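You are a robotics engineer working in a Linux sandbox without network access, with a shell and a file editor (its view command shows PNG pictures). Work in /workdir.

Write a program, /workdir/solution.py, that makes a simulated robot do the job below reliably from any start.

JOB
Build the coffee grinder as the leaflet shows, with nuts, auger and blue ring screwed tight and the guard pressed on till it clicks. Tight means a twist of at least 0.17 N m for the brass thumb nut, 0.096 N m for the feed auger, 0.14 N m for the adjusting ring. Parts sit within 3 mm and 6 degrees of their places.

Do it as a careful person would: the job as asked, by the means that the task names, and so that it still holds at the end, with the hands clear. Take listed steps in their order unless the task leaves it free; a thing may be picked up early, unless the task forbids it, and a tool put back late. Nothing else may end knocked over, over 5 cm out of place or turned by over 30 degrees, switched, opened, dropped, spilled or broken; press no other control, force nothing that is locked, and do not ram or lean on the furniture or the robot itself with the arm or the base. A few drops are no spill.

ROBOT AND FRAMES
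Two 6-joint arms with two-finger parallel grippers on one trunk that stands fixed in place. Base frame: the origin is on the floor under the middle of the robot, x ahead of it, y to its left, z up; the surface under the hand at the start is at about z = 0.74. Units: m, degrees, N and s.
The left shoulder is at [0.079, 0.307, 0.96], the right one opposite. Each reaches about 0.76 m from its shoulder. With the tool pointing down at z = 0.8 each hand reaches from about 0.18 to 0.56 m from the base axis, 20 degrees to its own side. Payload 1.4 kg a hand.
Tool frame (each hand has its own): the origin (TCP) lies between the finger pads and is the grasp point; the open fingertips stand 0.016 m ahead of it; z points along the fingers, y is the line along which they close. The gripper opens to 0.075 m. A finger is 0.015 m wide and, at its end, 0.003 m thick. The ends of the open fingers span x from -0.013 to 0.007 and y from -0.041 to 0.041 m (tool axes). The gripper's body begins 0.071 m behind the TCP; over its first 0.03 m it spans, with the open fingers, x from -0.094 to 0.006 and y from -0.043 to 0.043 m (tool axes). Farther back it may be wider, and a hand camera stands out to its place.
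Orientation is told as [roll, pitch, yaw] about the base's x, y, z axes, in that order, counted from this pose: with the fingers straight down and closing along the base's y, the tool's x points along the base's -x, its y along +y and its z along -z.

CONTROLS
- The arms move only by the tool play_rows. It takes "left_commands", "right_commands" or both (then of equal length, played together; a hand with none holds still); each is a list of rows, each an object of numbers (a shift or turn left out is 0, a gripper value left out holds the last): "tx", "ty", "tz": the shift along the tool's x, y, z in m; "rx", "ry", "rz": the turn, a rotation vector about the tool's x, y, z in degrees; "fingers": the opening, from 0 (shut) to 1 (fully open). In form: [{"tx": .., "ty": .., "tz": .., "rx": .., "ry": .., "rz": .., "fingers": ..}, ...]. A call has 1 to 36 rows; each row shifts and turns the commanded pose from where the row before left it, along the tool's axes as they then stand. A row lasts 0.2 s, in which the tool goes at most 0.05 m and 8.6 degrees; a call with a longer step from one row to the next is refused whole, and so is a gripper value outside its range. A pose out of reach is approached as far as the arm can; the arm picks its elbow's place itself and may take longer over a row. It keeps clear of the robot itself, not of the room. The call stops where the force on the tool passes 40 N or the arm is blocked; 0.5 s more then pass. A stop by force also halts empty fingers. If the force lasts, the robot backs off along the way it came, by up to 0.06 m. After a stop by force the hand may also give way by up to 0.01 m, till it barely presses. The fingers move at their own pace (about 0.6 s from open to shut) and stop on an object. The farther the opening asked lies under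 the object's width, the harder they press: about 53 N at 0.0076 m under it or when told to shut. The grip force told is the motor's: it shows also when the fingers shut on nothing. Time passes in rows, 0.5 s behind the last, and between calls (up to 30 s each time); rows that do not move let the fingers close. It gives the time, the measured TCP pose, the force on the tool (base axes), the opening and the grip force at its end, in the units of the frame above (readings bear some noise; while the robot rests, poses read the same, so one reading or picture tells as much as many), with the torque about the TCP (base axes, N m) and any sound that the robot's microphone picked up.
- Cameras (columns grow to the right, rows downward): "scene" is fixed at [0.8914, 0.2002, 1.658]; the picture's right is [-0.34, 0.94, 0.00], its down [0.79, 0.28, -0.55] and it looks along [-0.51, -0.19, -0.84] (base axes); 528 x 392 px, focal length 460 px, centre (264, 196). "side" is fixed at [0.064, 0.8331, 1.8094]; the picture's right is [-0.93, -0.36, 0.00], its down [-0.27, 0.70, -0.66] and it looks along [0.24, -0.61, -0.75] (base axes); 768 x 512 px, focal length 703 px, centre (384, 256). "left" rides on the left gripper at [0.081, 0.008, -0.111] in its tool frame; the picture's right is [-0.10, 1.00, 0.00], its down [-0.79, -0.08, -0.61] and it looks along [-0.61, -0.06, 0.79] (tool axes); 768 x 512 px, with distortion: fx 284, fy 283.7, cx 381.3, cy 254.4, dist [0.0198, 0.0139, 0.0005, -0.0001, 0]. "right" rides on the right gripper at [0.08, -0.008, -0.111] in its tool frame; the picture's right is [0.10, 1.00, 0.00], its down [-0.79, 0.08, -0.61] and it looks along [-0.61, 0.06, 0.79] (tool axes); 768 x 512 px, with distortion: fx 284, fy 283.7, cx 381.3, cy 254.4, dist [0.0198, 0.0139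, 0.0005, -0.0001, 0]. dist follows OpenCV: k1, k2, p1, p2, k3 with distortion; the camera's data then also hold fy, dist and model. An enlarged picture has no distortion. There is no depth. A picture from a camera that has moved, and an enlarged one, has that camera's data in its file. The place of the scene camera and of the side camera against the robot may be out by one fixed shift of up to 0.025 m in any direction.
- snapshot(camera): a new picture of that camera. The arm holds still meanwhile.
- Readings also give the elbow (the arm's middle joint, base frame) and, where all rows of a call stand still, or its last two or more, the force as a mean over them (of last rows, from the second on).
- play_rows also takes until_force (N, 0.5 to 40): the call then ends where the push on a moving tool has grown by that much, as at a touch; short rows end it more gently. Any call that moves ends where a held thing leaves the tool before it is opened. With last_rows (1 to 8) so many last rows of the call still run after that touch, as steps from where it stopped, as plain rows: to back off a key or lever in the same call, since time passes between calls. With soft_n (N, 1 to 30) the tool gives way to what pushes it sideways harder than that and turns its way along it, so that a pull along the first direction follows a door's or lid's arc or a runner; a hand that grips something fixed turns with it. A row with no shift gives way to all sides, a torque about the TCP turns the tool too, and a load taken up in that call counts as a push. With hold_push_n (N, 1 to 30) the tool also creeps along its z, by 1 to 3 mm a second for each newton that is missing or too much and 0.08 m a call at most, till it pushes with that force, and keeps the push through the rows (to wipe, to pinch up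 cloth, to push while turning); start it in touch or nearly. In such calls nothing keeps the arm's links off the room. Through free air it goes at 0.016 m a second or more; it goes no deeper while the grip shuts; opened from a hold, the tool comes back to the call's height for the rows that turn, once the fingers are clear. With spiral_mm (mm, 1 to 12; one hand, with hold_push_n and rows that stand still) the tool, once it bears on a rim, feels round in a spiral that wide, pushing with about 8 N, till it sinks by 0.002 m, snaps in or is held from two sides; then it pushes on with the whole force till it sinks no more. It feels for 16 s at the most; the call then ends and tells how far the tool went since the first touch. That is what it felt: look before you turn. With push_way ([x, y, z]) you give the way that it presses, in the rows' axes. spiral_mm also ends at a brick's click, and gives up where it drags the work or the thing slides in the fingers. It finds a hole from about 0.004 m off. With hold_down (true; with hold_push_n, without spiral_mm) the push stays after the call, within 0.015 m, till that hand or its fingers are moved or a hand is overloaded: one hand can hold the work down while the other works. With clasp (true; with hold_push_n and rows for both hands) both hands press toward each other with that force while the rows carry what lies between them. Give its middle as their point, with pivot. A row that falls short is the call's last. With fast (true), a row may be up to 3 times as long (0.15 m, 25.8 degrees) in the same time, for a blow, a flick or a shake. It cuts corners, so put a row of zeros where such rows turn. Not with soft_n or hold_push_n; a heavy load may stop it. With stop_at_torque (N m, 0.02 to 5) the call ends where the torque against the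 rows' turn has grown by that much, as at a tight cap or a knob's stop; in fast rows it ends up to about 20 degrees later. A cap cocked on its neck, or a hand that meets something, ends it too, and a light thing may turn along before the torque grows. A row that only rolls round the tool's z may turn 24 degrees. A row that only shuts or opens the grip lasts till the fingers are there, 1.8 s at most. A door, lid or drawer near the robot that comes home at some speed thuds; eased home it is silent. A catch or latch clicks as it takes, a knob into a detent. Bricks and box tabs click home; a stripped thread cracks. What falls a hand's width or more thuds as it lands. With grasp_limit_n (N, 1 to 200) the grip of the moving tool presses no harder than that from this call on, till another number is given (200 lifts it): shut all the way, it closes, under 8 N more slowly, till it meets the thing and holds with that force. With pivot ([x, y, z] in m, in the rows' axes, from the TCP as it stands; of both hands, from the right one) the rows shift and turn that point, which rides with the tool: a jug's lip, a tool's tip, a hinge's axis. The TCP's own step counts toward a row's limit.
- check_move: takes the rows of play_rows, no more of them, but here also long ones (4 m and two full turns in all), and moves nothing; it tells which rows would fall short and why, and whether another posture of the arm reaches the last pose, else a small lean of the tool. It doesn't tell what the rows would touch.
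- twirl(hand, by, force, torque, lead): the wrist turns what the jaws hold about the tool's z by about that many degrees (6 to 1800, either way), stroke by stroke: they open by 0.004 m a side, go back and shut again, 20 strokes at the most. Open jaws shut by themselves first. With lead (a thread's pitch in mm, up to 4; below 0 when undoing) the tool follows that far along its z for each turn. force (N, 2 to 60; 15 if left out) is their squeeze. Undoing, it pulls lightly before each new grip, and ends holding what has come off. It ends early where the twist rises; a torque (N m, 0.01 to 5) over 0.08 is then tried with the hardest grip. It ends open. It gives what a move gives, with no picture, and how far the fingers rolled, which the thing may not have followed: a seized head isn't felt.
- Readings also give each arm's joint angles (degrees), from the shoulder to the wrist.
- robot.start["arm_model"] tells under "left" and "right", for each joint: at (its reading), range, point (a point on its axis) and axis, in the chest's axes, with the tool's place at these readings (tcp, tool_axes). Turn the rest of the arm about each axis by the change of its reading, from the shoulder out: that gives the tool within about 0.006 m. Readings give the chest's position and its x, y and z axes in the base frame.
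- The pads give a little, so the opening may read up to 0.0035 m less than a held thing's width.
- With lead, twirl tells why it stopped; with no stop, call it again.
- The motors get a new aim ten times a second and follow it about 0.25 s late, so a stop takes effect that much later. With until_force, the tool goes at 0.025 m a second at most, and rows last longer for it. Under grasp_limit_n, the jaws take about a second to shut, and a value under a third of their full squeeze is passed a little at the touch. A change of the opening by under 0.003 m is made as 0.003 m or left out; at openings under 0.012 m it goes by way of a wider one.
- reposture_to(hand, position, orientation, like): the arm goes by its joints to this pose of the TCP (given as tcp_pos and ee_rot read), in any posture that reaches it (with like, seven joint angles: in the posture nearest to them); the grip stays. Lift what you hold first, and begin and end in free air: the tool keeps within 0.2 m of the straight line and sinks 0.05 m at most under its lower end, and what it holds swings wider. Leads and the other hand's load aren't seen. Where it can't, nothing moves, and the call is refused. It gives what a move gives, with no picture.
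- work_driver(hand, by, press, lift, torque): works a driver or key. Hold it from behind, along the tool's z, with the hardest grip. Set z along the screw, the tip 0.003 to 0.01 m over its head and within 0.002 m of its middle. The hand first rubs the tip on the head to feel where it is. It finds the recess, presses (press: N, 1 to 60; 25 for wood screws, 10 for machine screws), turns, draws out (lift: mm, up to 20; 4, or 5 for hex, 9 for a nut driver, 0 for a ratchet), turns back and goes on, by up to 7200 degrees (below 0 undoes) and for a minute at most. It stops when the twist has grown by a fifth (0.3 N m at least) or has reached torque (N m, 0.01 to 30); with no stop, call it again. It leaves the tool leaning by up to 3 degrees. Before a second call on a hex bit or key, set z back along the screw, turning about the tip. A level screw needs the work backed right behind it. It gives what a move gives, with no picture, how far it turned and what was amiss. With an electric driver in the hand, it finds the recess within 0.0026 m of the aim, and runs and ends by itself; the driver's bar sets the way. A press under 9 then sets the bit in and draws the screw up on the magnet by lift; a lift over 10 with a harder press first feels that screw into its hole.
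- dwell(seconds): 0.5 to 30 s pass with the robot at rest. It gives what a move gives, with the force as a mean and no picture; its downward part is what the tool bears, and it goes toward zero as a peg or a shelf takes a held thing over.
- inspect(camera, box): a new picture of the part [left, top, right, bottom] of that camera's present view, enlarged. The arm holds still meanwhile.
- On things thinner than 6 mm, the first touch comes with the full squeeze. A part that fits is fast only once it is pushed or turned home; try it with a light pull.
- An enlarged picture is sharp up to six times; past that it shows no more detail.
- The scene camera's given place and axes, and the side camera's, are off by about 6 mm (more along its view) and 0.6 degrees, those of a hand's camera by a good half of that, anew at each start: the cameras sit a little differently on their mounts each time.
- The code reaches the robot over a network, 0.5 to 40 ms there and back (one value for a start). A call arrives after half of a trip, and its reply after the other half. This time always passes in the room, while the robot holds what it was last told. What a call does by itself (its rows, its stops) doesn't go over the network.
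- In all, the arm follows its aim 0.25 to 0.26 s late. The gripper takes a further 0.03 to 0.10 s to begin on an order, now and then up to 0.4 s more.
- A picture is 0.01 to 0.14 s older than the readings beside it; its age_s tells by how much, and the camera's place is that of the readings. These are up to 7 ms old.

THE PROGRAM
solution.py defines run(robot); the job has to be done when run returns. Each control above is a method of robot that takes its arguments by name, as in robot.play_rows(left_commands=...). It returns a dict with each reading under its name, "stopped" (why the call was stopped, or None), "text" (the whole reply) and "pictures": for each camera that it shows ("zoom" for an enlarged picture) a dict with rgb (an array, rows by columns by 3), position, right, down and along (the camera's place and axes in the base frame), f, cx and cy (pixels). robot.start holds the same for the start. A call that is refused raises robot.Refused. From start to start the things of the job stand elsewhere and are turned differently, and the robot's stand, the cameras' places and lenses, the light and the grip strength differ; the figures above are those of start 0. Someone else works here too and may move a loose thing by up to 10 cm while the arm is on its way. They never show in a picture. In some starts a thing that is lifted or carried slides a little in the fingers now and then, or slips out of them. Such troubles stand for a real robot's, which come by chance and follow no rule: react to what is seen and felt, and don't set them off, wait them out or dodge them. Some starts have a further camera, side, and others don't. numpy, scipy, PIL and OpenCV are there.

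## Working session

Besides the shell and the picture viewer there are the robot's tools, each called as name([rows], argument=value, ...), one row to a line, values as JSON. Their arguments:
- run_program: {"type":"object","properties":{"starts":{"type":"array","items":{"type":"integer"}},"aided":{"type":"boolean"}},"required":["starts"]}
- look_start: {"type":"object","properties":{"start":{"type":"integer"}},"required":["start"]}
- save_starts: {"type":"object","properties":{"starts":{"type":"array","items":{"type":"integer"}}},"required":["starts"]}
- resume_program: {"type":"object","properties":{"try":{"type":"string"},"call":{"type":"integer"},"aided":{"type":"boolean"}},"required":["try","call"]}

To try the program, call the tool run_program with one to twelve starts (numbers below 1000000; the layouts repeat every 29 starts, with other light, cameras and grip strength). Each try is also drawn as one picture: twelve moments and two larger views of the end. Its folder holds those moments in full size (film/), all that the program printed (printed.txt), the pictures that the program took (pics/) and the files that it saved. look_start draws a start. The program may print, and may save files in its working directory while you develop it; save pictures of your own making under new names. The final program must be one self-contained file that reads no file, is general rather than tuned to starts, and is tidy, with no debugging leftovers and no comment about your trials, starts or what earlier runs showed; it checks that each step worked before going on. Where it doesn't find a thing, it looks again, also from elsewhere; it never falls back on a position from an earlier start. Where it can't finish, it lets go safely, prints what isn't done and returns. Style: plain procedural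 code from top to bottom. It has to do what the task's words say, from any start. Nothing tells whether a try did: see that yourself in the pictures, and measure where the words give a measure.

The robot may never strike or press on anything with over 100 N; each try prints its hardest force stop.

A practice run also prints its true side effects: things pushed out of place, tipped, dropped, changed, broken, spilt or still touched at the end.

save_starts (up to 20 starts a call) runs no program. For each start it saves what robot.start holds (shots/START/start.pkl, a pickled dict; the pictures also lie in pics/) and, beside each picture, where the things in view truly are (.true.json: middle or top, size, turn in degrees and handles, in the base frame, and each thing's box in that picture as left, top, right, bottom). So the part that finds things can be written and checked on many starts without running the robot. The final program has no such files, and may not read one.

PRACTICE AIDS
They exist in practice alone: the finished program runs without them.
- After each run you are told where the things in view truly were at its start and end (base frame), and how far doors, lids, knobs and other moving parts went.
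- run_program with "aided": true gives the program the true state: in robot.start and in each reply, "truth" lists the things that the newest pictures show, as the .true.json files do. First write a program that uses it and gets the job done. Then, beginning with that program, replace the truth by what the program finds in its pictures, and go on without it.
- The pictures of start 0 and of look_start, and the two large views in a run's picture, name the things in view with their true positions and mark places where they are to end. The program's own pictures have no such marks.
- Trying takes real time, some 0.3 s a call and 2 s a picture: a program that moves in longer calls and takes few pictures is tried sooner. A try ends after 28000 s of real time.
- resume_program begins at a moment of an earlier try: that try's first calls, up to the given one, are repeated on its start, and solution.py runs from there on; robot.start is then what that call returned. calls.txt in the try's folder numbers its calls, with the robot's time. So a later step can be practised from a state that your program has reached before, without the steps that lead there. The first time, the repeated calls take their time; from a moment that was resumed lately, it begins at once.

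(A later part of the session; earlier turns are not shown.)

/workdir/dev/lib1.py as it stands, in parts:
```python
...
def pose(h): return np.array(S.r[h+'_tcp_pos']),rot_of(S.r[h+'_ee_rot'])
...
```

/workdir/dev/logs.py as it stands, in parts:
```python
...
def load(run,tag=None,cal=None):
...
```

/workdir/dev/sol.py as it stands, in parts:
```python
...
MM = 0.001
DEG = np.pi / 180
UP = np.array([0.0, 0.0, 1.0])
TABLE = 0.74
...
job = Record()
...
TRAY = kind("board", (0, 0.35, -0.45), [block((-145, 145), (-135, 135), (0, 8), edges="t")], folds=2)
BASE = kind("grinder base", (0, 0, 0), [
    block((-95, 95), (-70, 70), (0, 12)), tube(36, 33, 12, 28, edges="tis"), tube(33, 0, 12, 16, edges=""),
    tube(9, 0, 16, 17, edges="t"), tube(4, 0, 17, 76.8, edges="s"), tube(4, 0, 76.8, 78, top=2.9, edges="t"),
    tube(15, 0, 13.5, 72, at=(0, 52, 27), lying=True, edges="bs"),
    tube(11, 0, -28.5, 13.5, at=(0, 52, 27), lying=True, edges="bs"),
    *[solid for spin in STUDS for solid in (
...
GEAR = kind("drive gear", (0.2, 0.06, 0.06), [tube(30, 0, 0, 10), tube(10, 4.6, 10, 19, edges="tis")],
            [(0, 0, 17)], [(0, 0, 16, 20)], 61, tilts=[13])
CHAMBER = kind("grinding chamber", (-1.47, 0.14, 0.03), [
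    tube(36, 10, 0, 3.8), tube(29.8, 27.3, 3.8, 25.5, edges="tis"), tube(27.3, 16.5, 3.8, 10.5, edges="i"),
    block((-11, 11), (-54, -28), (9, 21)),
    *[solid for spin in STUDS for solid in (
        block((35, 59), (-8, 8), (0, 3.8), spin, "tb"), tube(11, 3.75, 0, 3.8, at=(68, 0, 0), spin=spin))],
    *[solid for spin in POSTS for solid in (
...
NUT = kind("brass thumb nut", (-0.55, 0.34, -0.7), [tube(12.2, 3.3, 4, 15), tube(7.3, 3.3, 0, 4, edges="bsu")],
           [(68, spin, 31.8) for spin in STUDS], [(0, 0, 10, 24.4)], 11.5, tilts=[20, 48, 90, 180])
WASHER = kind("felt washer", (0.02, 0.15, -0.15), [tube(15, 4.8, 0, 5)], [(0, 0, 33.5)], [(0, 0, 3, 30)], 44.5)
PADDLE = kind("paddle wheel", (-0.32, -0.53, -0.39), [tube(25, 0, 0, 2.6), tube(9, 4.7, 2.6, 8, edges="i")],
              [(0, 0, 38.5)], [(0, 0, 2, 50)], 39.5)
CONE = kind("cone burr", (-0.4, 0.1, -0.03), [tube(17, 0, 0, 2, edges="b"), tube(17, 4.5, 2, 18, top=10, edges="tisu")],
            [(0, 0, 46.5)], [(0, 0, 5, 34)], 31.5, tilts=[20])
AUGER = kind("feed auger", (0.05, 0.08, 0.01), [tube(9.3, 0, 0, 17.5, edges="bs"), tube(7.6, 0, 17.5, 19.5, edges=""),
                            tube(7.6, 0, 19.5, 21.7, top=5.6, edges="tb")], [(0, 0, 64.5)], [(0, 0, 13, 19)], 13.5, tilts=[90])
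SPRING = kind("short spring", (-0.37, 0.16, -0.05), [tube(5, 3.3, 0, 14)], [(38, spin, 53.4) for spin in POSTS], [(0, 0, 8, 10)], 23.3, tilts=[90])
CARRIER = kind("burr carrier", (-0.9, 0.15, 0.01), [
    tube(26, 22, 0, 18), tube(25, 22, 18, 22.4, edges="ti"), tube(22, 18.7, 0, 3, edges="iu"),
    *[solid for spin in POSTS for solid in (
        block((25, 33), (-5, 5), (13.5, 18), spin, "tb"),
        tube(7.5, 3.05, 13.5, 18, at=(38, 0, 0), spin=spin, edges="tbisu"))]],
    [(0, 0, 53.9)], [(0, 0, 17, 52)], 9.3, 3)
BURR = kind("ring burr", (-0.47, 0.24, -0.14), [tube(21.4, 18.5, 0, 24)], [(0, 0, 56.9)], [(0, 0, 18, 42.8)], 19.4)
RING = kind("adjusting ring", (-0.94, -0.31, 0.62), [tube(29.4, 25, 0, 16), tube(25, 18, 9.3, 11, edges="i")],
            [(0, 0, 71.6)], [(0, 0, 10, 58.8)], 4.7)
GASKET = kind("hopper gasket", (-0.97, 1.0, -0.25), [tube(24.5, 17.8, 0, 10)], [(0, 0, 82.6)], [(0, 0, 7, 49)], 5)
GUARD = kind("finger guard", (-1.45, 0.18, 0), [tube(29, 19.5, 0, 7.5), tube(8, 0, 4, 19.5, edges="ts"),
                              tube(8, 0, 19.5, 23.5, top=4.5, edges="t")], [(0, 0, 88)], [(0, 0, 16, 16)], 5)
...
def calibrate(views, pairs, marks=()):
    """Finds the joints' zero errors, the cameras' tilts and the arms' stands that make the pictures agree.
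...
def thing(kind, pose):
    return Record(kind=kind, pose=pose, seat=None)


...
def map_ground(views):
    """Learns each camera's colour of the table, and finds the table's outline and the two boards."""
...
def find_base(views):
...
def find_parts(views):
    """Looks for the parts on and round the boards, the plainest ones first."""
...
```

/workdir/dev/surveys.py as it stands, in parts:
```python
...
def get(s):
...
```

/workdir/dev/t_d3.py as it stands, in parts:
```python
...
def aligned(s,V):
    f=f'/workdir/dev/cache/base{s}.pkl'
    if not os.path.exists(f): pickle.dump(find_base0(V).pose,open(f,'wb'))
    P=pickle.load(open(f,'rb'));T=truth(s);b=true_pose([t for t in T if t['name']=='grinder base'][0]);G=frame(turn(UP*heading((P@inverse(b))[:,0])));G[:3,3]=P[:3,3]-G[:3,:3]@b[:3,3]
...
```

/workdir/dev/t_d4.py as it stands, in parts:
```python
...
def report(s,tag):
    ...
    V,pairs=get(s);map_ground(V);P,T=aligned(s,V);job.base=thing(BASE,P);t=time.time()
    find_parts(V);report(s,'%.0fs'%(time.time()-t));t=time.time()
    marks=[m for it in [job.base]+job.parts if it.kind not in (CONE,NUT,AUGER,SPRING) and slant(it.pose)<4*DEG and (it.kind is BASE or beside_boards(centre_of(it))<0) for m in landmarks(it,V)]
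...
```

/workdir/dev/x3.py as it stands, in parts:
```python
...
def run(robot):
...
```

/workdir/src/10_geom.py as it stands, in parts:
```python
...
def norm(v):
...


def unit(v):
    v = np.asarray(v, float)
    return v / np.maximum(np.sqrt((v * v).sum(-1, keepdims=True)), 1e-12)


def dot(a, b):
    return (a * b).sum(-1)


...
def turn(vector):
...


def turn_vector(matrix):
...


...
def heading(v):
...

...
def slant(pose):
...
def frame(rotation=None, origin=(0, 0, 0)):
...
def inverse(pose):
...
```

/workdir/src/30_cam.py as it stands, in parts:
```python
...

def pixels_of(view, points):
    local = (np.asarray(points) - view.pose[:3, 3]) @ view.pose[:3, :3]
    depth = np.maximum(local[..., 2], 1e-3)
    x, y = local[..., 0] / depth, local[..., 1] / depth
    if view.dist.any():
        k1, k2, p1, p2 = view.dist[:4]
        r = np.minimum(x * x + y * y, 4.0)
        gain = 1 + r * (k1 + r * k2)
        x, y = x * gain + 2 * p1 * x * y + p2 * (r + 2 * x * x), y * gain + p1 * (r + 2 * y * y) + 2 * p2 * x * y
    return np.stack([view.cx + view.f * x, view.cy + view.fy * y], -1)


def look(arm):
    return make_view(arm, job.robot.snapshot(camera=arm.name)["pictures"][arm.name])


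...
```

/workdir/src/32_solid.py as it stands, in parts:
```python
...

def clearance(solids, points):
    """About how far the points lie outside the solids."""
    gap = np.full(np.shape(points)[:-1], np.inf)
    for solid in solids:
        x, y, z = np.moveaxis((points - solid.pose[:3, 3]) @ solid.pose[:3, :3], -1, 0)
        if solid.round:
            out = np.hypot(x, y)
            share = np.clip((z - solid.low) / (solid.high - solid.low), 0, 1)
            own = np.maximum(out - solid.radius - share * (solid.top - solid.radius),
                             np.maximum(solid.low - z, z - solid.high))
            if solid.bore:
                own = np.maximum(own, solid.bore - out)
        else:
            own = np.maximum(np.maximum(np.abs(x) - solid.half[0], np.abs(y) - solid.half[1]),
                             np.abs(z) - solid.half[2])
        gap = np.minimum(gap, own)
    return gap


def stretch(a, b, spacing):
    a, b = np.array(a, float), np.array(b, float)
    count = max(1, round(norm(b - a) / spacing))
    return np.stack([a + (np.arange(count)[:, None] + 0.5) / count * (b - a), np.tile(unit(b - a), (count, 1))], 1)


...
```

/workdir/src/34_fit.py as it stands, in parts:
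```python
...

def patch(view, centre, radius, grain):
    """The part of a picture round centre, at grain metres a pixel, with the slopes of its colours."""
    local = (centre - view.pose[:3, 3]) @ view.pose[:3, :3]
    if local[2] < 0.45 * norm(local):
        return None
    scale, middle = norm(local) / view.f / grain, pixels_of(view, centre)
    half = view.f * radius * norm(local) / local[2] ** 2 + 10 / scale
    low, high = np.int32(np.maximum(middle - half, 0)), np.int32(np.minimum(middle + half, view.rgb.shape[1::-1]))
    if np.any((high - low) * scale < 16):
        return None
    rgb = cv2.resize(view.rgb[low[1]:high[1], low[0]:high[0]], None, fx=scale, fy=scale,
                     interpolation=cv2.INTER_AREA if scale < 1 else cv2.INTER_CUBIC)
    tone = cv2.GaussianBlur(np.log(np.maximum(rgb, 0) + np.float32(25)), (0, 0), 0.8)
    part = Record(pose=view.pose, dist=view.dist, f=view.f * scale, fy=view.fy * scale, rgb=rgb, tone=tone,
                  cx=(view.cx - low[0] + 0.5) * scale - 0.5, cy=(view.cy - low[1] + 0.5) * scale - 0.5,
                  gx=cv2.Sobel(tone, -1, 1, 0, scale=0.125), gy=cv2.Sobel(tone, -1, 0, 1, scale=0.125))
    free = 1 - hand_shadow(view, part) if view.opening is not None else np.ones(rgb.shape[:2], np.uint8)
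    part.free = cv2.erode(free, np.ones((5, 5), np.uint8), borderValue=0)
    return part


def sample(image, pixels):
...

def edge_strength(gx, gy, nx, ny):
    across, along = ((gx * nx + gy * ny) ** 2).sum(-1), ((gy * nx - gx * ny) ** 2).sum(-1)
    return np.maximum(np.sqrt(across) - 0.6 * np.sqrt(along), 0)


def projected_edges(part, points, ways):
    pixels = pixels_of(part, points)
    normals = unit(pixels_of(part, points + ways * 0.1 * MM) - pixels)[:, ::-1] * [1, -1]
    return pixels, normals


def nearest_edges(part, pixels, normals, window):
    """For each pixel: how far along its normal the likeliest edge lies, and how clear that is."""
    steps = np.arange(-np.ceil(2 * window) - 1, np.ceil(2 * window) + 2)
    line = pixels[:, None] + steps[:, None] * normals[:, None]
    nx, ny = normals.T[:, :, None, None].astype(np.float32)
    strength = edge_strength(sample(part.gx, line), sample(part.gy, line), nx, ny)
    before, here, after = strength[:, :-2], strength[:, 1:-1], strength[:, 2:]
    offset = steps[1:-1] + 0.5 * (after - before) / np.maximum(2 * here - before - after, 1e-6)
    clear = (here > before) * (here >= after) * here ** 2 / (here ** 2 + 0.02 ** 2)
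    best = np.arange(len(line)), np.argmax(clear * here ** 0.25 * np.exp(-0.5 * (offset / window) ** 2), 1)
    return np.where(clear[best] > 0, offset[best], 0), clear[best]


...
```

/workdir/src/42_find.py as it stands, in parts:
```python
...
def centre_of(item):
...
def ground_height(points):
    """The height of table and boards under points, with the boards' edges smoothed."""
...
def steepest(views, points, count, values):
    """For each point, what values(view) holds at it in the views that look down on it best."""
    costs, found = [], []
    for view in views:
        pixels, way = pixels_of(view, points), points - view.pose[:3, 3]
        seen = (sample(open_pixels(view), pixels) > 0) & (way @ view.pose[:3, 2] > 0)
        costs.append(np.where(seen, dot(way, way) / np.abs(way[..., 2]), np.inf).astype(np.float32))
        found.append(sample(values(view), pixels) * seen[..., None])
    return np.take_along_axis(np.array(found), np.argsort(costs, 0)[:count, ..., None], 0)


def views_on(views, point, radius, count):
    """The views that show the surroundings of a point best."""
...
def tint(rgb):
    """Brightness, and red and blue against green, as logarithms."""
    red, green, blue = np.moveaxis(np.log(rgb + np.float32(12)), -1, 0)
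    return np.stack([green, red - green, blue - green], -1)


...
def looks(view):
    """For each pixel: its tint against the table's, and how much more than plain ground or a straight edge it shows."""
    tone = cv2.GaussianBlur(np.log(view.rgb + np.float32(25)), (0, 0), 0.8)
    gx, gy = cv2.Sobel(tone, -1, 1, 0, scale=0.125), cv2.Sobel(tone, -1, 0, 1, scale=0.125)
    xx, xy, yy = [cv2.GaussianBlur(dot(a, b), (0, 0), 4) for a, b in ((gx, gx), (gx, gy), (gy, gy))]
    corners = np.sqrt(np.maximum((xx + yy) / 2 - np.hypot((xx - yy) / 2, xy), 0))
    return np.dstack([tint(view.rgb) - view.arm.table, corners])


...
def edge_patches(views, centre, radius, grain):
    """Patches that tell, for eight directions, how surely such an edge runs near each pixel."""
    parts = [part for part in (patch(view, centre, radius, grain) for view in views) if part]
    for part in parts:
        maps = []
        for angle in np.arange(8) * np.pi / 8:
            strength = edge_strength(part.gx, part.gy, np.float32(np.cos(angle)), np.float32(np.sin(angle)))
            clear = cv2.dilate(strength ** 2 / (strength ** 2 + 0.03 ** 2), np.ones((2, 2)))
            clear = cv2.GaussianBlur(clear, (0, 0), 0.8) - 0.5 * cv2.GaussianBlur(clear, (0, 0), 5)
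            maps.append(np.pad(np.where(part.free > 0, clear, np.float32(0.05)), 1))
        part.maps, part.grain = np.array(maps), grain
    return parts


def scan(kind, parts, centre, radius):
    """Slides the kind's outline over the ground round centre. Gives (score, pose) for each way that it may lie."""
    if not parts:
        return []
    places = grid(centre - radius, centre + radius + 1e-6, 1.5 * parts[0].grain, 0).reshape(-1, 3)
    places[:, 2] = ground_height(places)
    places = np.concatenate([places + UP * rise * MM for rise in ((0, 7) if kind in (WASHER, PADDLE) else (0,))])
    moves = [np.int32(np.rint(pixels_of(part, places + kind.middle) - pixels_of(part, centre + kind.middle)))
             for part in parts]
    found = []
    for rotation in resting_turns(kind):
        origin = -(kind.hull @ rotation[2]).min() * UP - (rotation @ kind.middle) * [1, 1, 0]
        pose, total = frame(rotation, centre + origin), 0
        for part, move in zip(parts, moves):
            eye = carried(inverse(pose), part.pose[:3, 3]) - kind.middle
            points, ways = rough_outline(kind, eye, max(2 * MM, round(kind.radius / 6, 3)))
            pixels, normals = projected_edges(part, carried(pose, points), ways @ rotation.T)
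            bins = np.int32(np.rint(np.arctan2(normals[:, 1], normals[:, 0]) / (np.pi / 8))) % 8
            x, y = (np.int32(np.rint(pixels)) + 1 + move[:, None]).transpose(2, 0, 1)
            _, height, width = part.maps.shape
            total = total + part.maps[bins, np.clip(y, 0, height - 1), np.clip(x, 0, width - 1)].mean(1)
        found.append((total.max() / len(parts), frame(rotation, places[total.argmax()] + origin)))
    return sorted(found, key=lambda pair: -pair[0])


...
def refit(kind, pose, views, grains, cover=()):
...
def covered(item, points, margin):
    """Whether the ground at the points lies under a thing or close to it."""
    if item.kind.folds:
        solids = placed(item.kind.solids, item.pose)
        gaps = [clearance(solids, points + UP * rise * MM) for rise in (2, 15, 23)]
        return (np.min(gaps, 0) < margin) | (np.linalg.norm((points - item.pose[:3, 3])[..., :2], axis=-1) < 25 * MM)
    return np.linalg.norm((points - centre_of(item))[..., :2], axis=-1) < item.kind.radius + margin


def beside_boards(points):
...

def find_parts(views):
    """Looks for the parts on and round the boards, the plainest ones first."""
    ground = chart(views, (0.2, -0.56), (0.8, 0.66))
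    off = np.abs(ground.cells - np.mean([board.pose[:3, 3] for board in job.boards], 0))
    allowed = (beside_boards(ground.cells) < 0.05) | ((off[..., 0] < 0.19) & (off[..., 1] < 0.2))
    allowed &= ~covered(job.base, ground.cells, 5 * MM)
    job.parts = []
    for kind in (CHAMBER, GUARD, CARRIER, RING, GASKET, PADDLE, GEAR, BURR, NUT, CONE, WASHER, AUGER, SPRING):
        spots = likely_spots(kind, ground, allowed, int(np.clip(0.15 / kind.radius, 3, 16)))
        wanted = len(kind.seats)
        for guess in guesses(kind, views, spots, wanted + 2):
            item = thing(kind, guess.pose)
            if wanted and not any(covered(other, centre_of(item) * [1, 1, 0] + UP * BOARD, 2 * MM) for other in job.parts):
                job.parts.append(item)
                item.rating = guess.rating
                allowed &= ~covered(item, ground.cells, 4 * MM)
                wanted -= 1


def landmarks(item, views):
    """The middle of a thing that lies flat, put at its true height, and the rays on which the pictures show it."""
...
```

```bash
cd /workdir/dev; cat > t_p2.py <<'EOF'
from t_d4 import *
import cProfile,pstats
s=42;V,pairs=get(s);map_ground(V);P,T=aligned(s,V);job.base=thing(BASE,P)
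cProfile.run('find_base(V);find_parts(V)','/tmp/p');pstats.Stats('/tmp/p').sort_stats('cumtime').print_stats(28)
EOF
python3 t_p2.py | cut -c1-150 | tail -36; python3 -c "
import numpy; numpy.show_config()" | grep -i -E "name|version" | head; env | grep -i thread
```

```text
         1784948 function calls in 52.278 seconds

   Ordered by: cumulative time
   List reduced from 248 to 28 due to restriction <28>

   ncalls  tottime  percall  cumtime  percall filename:lineno(function)
        1    0.000    0.000   52.278   52.278 {built-in method builtins.exec}
        1    0.000    0.000   52.277   52.277 <string>:1(<module>)
        1    0.010    0.010   44.130   44.130 /workdir/dev/sol.py:1004(find_parts)
       13    0.025    0.002   37.580    2.891 /workdir/dev/sol.py:965(guesses)
       89   11.112    0.125   27.071    0.304 /workdir/dev/sol.py:919(scan)
       40    0.004    0.000    9.033    0.226 /workdir/dev/sol.py:960(refit)
       40    0.022    0.001    9.029    0.226 /workdir/dev/sol.py:583(fit)
      578    0.705    0.001    8.882    0.015 /workdir/dev/sol.py:484(outline)
       89    0.941    0.011    8.732    0.098 /workdir/dev/sol.py:905(edge_patches)
        1    0.001    0.001    8.147    8.147 /workdir/dev/sol.py:994(find_base)
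       80    0.836    0.010    7.891    0.099 /workdir/dev/sol.py:550(fit_level)
     5504    0.388    0.000    7.116    0.001 /workdir/dev/sol.py:895(rough_outline)
      793    5.743    0.007    6.664    0.008 /workdir/dev/sol.py:417(clearance)
        1    0.004    0.004    4.609    4.609 /workdir/dev/sol.py:866(chart)
        1    0.203    0.203    4.533    4.533 /workdir/dev/sol.py:797(steepest)
    21532    3.113    0.000    4.493    0.000 /workdir/dev/sol.py:353(pixels_of)
    69347    4.481    0.000    4.481    0.000 {method 'reduce' of 'numpy.ufunc' objects}
     4448    1.978    0.000    4.426    0.001 /workdir/dev/sol.py:526(edge_strength)
     7104    0.364    0.000    3.781    0.001 /workdir/dev/sol.py:531(projected_edges)
    32721    0.130    0.000    3.625    0.000 {method 'sum' of 'numpy.ndarray' objects}
       22    0.640    0.029    3.136    0.143 /workdir/dev/sol.py:857(looks)
     3897    0.457    0.000    2.923    0.001 /workdir/dev/sol.py:448(solid_edges)
    14465    0.065    0.000    2.648    0.000 {method 'clip' of 'numpy.ndarray' objects}
      676    0.414    0.001    2.226    0.003 /workdir/dev/sol.py:501(patch)


      "name": "gcc",
      "version": "14.2.1",
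      "name": "cython",
      "version": "3.2.1",
      "name": "gcc",
      "version": "14.2.1",
      "name": "scipy-openblas",
      "version": "0.3.30",
      "name": "scipy-openblas",
      "version": "0.3.30",
numpy/__config__.py:155: UserWarning: Install `pyyaml` for better output
  warnings.warn("Install `pyyaml` for better output", stacklevel=1)
```

```bash
cd /workdir; python3 - <<'EOF'
def sub(p,a,b,n=1):
    s=open(p).read();assert a in s,(p,a);open(p,'w').write(s.replace(a,b))
def cut(p,a,b,new):
    s=open(p).read();i=s.index(a);j=s.index(b,i) if b else len(s);open(p,'w').write(s[:i]+new+s[j:])
sub('src/10_geom.py','''    return (a * b).sum(-1)''','''    return np.einsum("...i,...i->...", a, b)''')
sub('src/10_geom.py','''    return v / np.maximum(np.sqrt((v * v).sum(-1, keepdims=True)), 1e-12)''','''    return v / np.maximum(np.sqrt(dot(v, v)), 1e-12)[..., None]''')
sub('src/10_geom.py','''def unit(v):''','''def flat_length(v):
    return np.sqrt(dot(v[..., :2], v[..., :2]))


def unit(v):''')
cut('src/32_solid.py','def clearance','def stretch','''def clearance(solids, points):
    """About how far the points lie outside the solids."""
    rows = np.ones((4, np.size(points) // 3), np.float32)
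    rows[:3] = np.reshape(points, (-1, 3)).T
    gap = np.full(rows.shape[1], np.inf, np.float32)
    for solid in solids:
        x, y, z = np.float32(inverse(solid.pose)[:3]) @ rows
        own = np.abs(z - float(solid.low + solid.high) / 2) - float(solid.high - solid.low) / 2
        if solid.round:
            out, radius = np.sqrt(x * x + y * y), solid.radius
            if solid.top != radius:
                radius = radius + (solid.top - radius) * np.clip((z - solid.low) / (solid.high - solid.low), 0, 1)
            own = np.maximum(own, np.maximum(out - radius, solid.bore - out) if solid.bore else out - radius)
        else:
            own = np.maximum(own, np.maximum(np.abs(x) - float(solid.half[0]), np.abs(y) - float(solid.half[1])))
        gap = np.minimum(gap, own)
    return gap.reshape(np.shape(points)[:-1])


''')
cut('src/30_cam.py','def pixels_of','def look(','''def pixels_of(view, points):
    x, y, depth = view.pose[:3, :3].T @ (np.reshape(points, (-1, 3)) - view.pose[:3, 3]).T
    depth = np.maximum(depth, 1e-3)
    x, y = x / depth, y / depth
    if view.dist.any():
        k1, k2, p1, p2 = view.dist[:4]
        r = np.minimum(x * x + y * y, 4.0)
        gain = 1 + r * (k1 + r * k2)
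        x, y = x * gain + 2 * p1 * x * y + p2 * (r + 2 * x * x), y * gain + p1 * (r + 2 * y * y) + 2 * p2 * x * y
    return np.stack([view.cx + view.f * x, view.cy + view.fy * y], -1).reshape(*np.shape(points)[:-1], 2)


''')
p='src/34_fit.py'
sub(p,'''    tone = cv2.GaussianBlur(np.log(np.maximum(rgb, 0) + np.float32(25)), (0, 0), 0.8)
    part = Record(pose=view.pose, dist=view.dist, f=view.f * scale, fy=view.fy * scale, rgb=rgb, tone=tone,
                  cx=(view.cx - low[0] + 0.5) * scale - 0.5, cy=(view.cy - low[1] + 0.5) * scale - 0.5,
                  gx=cv2.Sobel(tone, -1, 1, 0, scale=0.125), gy=cv2.Sobel(tone, -1, 0, 1, scale=0.125))
''','''    part = Record(pose=view.pose, dist=view.dist, f=view.f * scale, fy=view.fy * scale, rgb=rgb, slopes=slopes_of(rgb),
                  cx=(view.cx - low[0] + 0.5) * scale - 0.5, cy=(view.cy - low[1] + 0.5) * scale - 0.5)
''')
sub(p,'''def patch(view''','''def slopes_of(rgb):
    """The products xx, xy and yy of the colours' slopes."""
    tone = cv2.GaussianBlur(cv2.log(np.maximum(rgb, 0) + np.float32(25)), (0, 0), 0.8)
    gx, gy = cv2.Sobel(tone, -1, 1, 0, scale=0.125), cv2.Sobel(tone, -1, 0, 1, scale=0.125)
    return cv2.merge([cv2.transform(product, np.ones((1, 3))) for product in (gx * gx, gx * gy, gy * gy)])


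def patch(view''')
cut(p,'def edge_strength','def projected_edges','''def edge_strength(slopes, nx, ny):
    xx, xy, yy = cv2.split(slopes)
    across = np.abs(xx * (nx * nx) + xy * (2 * nx * ny) + yy * (ny * ny))
    return np.maximum(np.sqrt(across) - 0.6 * np.sqrt(np.abs(xx + yy - across)), 0)


''')
sub(p,'''    nx, ny = normals.T[:, :, None, None].astype(np.float32)
    strength = edge_strength(sample(part.gx, line), sample(part.gy, line), nx, ny)
''','''    strength = edge_strength(sample(part.slopes, line), *np.float32(normals.T[:, :, None]))
''')
p='src/42_find.py'
sub(p,"edge_strength(part.gx, part.gy, np.float32","edge_strength(part.slopes, np.float32")
cut(p,'    tone = cv2.GaussianBlur(np.log(view.rgb','    corners = np.sqrt','''    xx, xy, yy = cv2.split(cv2.GaussianBlur(slopes_of(view.rgb), (0, 0), 4))
''')
sub(p,"np.hypot((xx - yy) / 2, xy), 0))","cv2.magnitude((xx - yy) / 2, xy), 0))")
sub(p,'''    red, green, blue = np.moveaxis(np.log(rgb + np.float32(12)), -1, 0)
    return np.stack([green, red - green, blue - green], -1)''','''    return cv2.transform(cv2.log(rgb + np.float32(12)), np.array([[0, 1, 0], [1, -1, 0], [0, -1, 1.0]]))''')
sub(p,"maps.append(np.pad(np.where(part.free > 0, clear, np.float32(0.05)), 1))","maps.append(np.where(part.free > 0, clear, np.float32(0.05)))")
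cut(p,'''    moves = [np.int32(np.rint''','''    found = []
    for rotation''','''    moves = [np.int32(np.rint(pixels_of(part, places + kind.middle) - pixels_of(part, centre + kind.middle)))
             @ [1, part.free.shape[1]] for part in parts]
''')
cut(p,'''            x, y = (np.int32(np.rint(pixels)) + 1''','''        found.append((total.max()''','''            spots = np.int32(np.rint(pixels)) @ [1, part.free.shape[1]] + bins * part.free.size
            total = total + part.maps.take(spots[:, None] + move, mode="clip").mean(0)
''')
sub(p,"np.linalg.norm((points - item.pose[:3, 3])[..., :2], axis=-1)","flat_length(points - item.pose[:3, 3])")
sub(p,"np.linalg.norm((points - centre_of(item))[..., :2], axis=-1)","flat_length(points - centre_of(item))")
sub(p,'''def find_parts(views):
    """Looks for the parts on and round the boards, the plainest ones first."""''','''def find_parts(views, kinds):
    """Looks for parts on and round the boards."""''')
sub(p,'''    allowed &= ~covered(job.base, ground.cells, 5 * MM)
    job.parts = []
    for kind in (CHAMBER, GUARD, CARRIER, RING, GASKET, PADDLE, GEAR, BURR, NUT, CONE, WASHER, AUGER, SPRING):''','''    for item in [job.base] + job.parts:
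        allowed &= ~covered(item, ground.cells, 4 * MM)
    for kind in kinds:''')
s=open(p).read()
s+='''

def recalibrate(views, pairs):
    """Takes the things found so far as landmarks, and finds them again with the better geometry."""
    marks = [mark for item in [job.base] + job.parts if slant(item.pose) < 4 * DEG
             and (item is job.base or beside_boards(centre_of(item)) < 0) for mark in landmarks(item, views)]
    items = job.boards + [job.base] + job.parts
    nearest = [views_on(views, centre_of(item), item.kind.radius / 2, 5) for item in items]
    before = [[inverse(view.pose) @ item.pose for view in near] for item, near in zip(items, nearest)]
    calibrate(views, pairs, marks)
    for item, near, poses in zip(items, nearest, before):
        place = np.mean([(view.pose @ pose)[:3, 3] for view, pose in zip(near, poses)], 0)
        if slant(item.pose) < 4 * DEG:
            place[2] = TABLE if item.kind in (BASE, TRAY) else ground_height(place) + 7 * MM * (item.kind in (WASHER, PADDLE))
            item.pose = frame(turn(UP * heading(item.pose[:, 0])), place)
        item.pose = refit(item.kind, frame(item.pose[:3, :3], place), near, (2.5, 1.5, 1)).pose
'''
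open(p,'w').write(s)
EOF
cat > dev/ed.py <<'EOF'
def sub(p,a,b):
    p='/workdir/'+p;s=open(p).read();assert a in s,(p,a);open(p,'w').write(s.replace(a,b))
def cut(p,a,b,new):
    p='/workdir/'+p;s=open(p).read();i=s.index(a);j=s.index(b,i) if b else len(s);open(p,'w').write(s[:i]+new+s[j:])
def add(p,t): open('/workdir/'+p,'a').write(t)
EOF
python3 dev/build.py; cd dev; python3 - <<'EOF'
from ed import *
cut('dev/t_d4.py',"    find_parts(V);",None,'''    job.parts=[];find_parts(V,(CHAMBER,GUARD,CARRIER,RING,GASKET,PADDLE,GEAR,BURR));report(s,'%.0fs'%(time.time()-t));t=time.time()
    recalibrate(V,pairs);t1=time.time();find_parts(V,(NUT,CONE,WASHER,AUGER,SPRING))
    E=report(s,'%.0f %.0fs'%(t1-t,time.time()-t1));print('   median abs',np.median(np.abs(E),0)/MM,*[(a.offset/DEG,turn_vector(a.stand[:3,:3])/DEG) for a in job.arms])
''')
EOF
python3 t_d4.py 31 35 42 > /tmp/a & python3 t_d4.py 45 50 51; wait; cat /tmp/a
```

```text
45 11s 8 base:-0,-0,-6 cham(0.66):-1,-0,-7 carr(0.63):0,1,-7 ring(0.80):0,2,-6 gask(0.59):-1,2,-5 whee(0.57):0,-1,-5 gear(0.61):0,-1,-3 burr(0.47):1,-0,-5
45 9 18s 16 base:-0,-1,-0 cham(0.66):-0,-0,-0 carr(0.63):1,0,-1 ring(0.80):0,1,-0 gask(0.59):0,1,-1 whee(0.57):-0,-1,0 gear(0.61):0,-1,1 burr(0.47):1,-1,-2 nut(0.49):1,0,2 nut(0.37):3,2,-3!t1/90 burr(0.49):0,-4,2 wash(0.69):-0,-0,1 auge(0.49):-1,-0,2 spri(0.63):-1,1,0 spri(0.62):-1,2,1 spri(0.59):-0,1,0
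   median abs [0.32 0.76 0.7 ] (array([ 1.15, -0.69, -0.65, -3.  ,  1.11,  2.3 ]), array([ 0.28, -0.72,  0.  ])) (array([-0.75, -0.18, -0.41, -1.58, -0.1 ,  2.07]), array([-0.09, -0.87,  0.  ]))
50 14s 8 base:1,-1,-6 cham(0.67):0,0,-6 carr(0.63):-1,-2,-6 ring(0.80):-0,-2,-5 gask(0.72):-0,-2,-4 whee(0.52):0,1,-5 gear(0.65):-1,1,-1 burr(0.48):-0,1,-3
50 10 16s 16 base:0,0,-0 cham(0.67):1,0,0 carr(0.63):-0,-0,1 ring(0.80):0,-0,-1 gask(0.72):-0,-0,-0 whee(0.52):-0,1,-0 gear(0.65):-0,0,-1 burr(0.48):1,1,0 nut(0.60):0,-1,-0 nut(0.57):2,-6,-3 burr(0.62):-1,-0,-1 wash(0.67):-0,0,-0 auge(0.40):4,1,-1!t0/90 spri(0.60):-0,-1,0 spri(0.60):-0,-0,-0 spri(0.51):0,0,-2
   median abs [0.22 0.43 0.45] (array([ 0.51, -0.17, -0.32,  1.05,  1.11, -0.38]), array([ 0.14, -1.18,  0.  ])) (array([ 0.57, -0.07,  0.07,  0.91,  2.18,  0.53]), array([-0.23, -1.67, -0.  ]))
51 10s 8 base:0,0,-1 cham(0.64):-0,-1,-2 carr(0.55):0,-0,-2 ring(0.68):0,0,-2 gask(0.63):-0,0,-3 whee(0.71):-0,-1,-1 gear(0.66):-1,0,1 burr(0.44):0,1,-1
51 8 7s 16 base:0,0,0 cham(0.64):-0,-0,0 carr(0.55):0,0,0 ring(0.68):-0,-0,0 gask(0.63):-0,0,-1 whee(0.71):-1,-0,0 gear(0.66):-0,0,1 burr(0.44):0,1,-1 nut(0.58):-0,-0,-1 nut(0.53):-0,0,1 burr(0.52):-0,-0,0 wash(0.64):0,-0,1 auge(0.51):0,-0,2 spri(0.60):0,0,1 spri(0.53):-0,-1,0 spri(0.53):1,0,0
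   median abs [0.23 0.19 0.53] (array([-0.01, -0.81, -0.98,  2.25,  0.12, -4.11]), array([-0.06,  0.09, -0.  ])) (array([-0.53, -0.26, -0.19,  1.63, -1.77,  0.77]), array([-0.07, -0.64,  0.  ]))
31 10s 8 base:-2,3,6 cham(0.65):-0,-0,3 carr(0.57):2,6,3 ring(0.63):1,6,2 gask(0.65):1,6,2 whee(0.46):-0,-1,1 gear(0.48):1,1,1 burr(0.48):0,-1,1
31 10 16s 16 base:0,0,-1 cham(0.65):0,-1,-0 carr(0.57):0,1,0 ring(0.63):-0,1,-0 gask(0.65):-0,2,-0 whee(0.46):-1,-2,0 gear(0.48):0,-0,-0 burr(0.48):0,-1,-2 nut(0.52):2,2,-1!t19/0 nut(0.52):-0,-0,1 burr(0.65):-0,-1,-1 wash(0.69):-0,-1,1 auge(0.45):1,-4,-1!t90/0 spri(0.55):-1,2,-1 spri(0.53):0,2,1 spri(0.50):1,1,2
   median abs [0.38 1.35 0.76] (array([-0.1 , -1.15, -1.27, -0.53, -2.98,  6.86]), array([-0.37,  0.24, -0.  ])) (array([-1.86, -0.45, -0.5 ,  0.94, -2.36, -0.59]), array([ 0.08, -0.28,  0.  ]))
35 13s 8 base:-1,0,-3 cham(0.66):1,-1,-3 carr(0.62):-0,1,-3 ring(0.75):0,1,-3 gask(0.68):-0,1,-5 whee(0.62):-1,-1,-1 gear(0.69):0,-0,-1 burr(0.51):0,-1,-3
35 10 13s 16 base:-1,-0,0 cham(0.66):1,-0,0 carr(0.62):-1,0,1 ring(0.75):0,0,-1 gask(0.68):-0,1,-0 whee(0.62):-0,-1,-1 gear(0.69):0,-0,-2 burr(0.51):0,-1,-2 nut(0.63):0,0,0 nut(0.59):1,-0,-1 burr(0.52):-0,-1,-2 wash(0.72):-0,-0,0 auge(0.49):0,1,-1!t98/90 spri(0.57):0,0,-2 spri(0.55):-0,0,-1 spri(0.55):-0,0,-1
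   median abs [0.15 0.42 0.82] (array([-3.84, -0.11, -0.58,  4.02, -3.14, -1.1 ]), array([-0.38, -1.32, -0.  ])) (array([ 2.49, -1.3 , -0.4 , -2.79,  0.07, -0.43]), array([-0.06, -0.55, -0.  ]))
42 11s 8 base:1,-0,-4 cham(0.68):-0,-1,-4 carr(0.64):-0,0,-5 ring(0.79):0,0,-4 gask(0.80):0,0,-4 whee(0.77):-0,-0,-3 gear(0.67):-0,-0,-1 burr(0.49):1,1,-3
42 10 8s 16 base:0,-0,-0 cham(0.68):0,-0,-0 carr(0.64):-0,0,-0 ring(0.79):0,0,-0 gask(0.80):-0,0,0 whee(0.77):-1,0,0 gear(0.67):-0,0,1 burr(0.49):1,1,-1 nut(0.71):0,-0,1 nut(0.62):0,-1,2 burr(0.55):0,0,2 wash(0.68):-1,-1,1 auge(0.53):0,-0,0 spri(0.61):0,0,0 spri(0.57):0,0,1 spri(0.54):-0,-2,2!t0/90
   median abs [0.3 0.2 0.5] (array([-0.81, -0.33, -0.22,  3.1 , -0.07,  0.87]), array([-0.07, -0.33, -0.  ])) (array([ 0.72, -0.17, -0.14,  0.87, -0.35, -1.31]), array([ 0.04, -0.8 , -0.  ]))
```

```bash
cd /workdir
python3 - <<'EOF'
import pickle,numpy as np
np.set_printoptions(precision=3,suppress=True,linewidth=170)
S=pickle.load(open('/workdir/shots/0/start.pkl','rb'))
for h in('left','right'): print(np.array(S['arm_model'][h]['range']).T)
EOF
cd dev; python3 - <<'EOF'
from surveys import *
V,p=get(42);a=job.arms[1];print(a.square,a.wrist)
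EOF
ls ../pics | head -80; sed -n 1,40p meas.py
```

```text
[[-148.  -88.    0.    2.  -88.    2. -118.]
 [ 173.  118.    0.  175.   88.  178.  118.]]
[[-148.  -88.    0.    2.  -88.    2. -118.]
 [ 173.  118.    0.  175.   88.  178.  118.]]
[[0.06 0.3  0.92]
 [0.08 0.3  0.96]
 [0.08 0.3  1.22]
 [0.32 0.3  1.28]
 [0.36 0.3  1.21]
 [0.33 0.3  1.17]] [-0.04 -0.   -0.17]
a.png
abs.png
b.png
l0.png
l1.png
l2.png
ov0.png
v.png
v1.png
from tri import *
def prep(V):
    recal(V)
    for v in V: v.hidden=[carried(v.hand,finger_points(v.opening,s)[i]) for s in (-1,1) for i in (slice(0,7),slice(4,11))]
    return V
def aligned(V,f):
    out=[]
    for k,v in enumerate(V):
        if k in f.shifts: out.append(Record(**{**vars(v),'pose':shifted(v.pose,-v.pose[:3,:2]@f.shifts[k])}))
    return out
def overlay(v,solids,pose,gamma=0.7,spacing=0.8*MM,cover=(),im=None,col=(255,0,0),r=1):
    if im is None: im=(255*(v.rgb/255.)**gamma).astype(np.uint8)
    p,w=outline(solids,carried(inverse(pose),v.pose[:3,3]),spacing,cover)
    for q in pixels_of(v,carried(pose,p)): cv2.circle(im,tuple(np.int32(np.clip(q,-5000,5000)*16)),16*r,col,-1,cv2.LINE_AA,4)
    return im
def crop(v,im,centre,radius,size=360):
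    p=pixels_of(v,centre);h=v.f*radius/norm(centre-v.pose[:3,3]);s=size/2/h
    return cv2.warpAffine(im,np.array([[s,0,size/2-s*p[0]],[0,s,size/2-s*p[1]]]),(size,size),flags=cv2.INTER_AREA)
def lathe(V,pose,rmax,z0,z1,grain=0.15*MM,res=0.1):
    r,z=np.meshgrid(np.arange(0.5,rmax,res)*MM,np.arange(z1,z0,-res)*MM);acc=[]
    for v in V:
        part=patch(v,pose[:3,3],rmax*MM*1.6+(z1-z0)*MM,grain);a=np.zeros(r.shape)
        if part is None: continue
        for t in np.linspace(0,2*np.pi,60,endpoint=False):
            P=carried(pose,np.dstack([r*np.cos(t),r*np.sin(t),z]));p=pixels_of(part,P);n=unit(pixels_of(part,P+pose[:3,:3]@level(t+np.pi/2)*1e-4)-p)[...,::-1]*[1,-1]
            s=edge_strength(sample(part.gx,p),sample(part.gy,p),n[...,:1].astype(np.float32),n[...,1:].astype(np.float32));a+=s*s/(s*s+0.02**2)
        acc.append(a/60)
    a=np.mean(acc,0)
    from scipy.ndimage import maximum_filter,gaussian_filter
    b=a-gaussian_filter(a,8);pk=(b==maximum_filter(b,9))&(b>0.045)
    L=sorted(zip(b[pk],r[pk]/MM,z[pk]/MM,a[pk]),reverse=True)[:12]
    print('  '.join('r%.1f z%.1f (%.2f)'%(x[1],x[2],x[3]) for x in L))
    im=cv2.applyColorMap(np.uint8(np.clip(a/a.max(),0,1)*255),cv2.COLORMAP_TURBO)[...,::-1].copy()
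    for k in range(5,int(rmax),5): im[:,int((k-0.5)/res)]//=2
    for k in range(int(z0)+1,int(z1)+1):
        if k%5==0: im[min(int((z1-k)/res),len(im)-1)]//=(4 if k==0 else 2)
    return im
def rectify(v,pose,z,ext,res=0.2,gamma=0.6):
    x,y=np.meshgrid(np.arange(ext[0],ext[1],res),np.arange(ext[3],ext[2],-res))
    im=sample(v.rgb,pixels_of(v,carried(pose,np.dstack([x,y,x*0+z])*MM)));im=(255*(im/255.)**gamma).astype(np.uint8)
```

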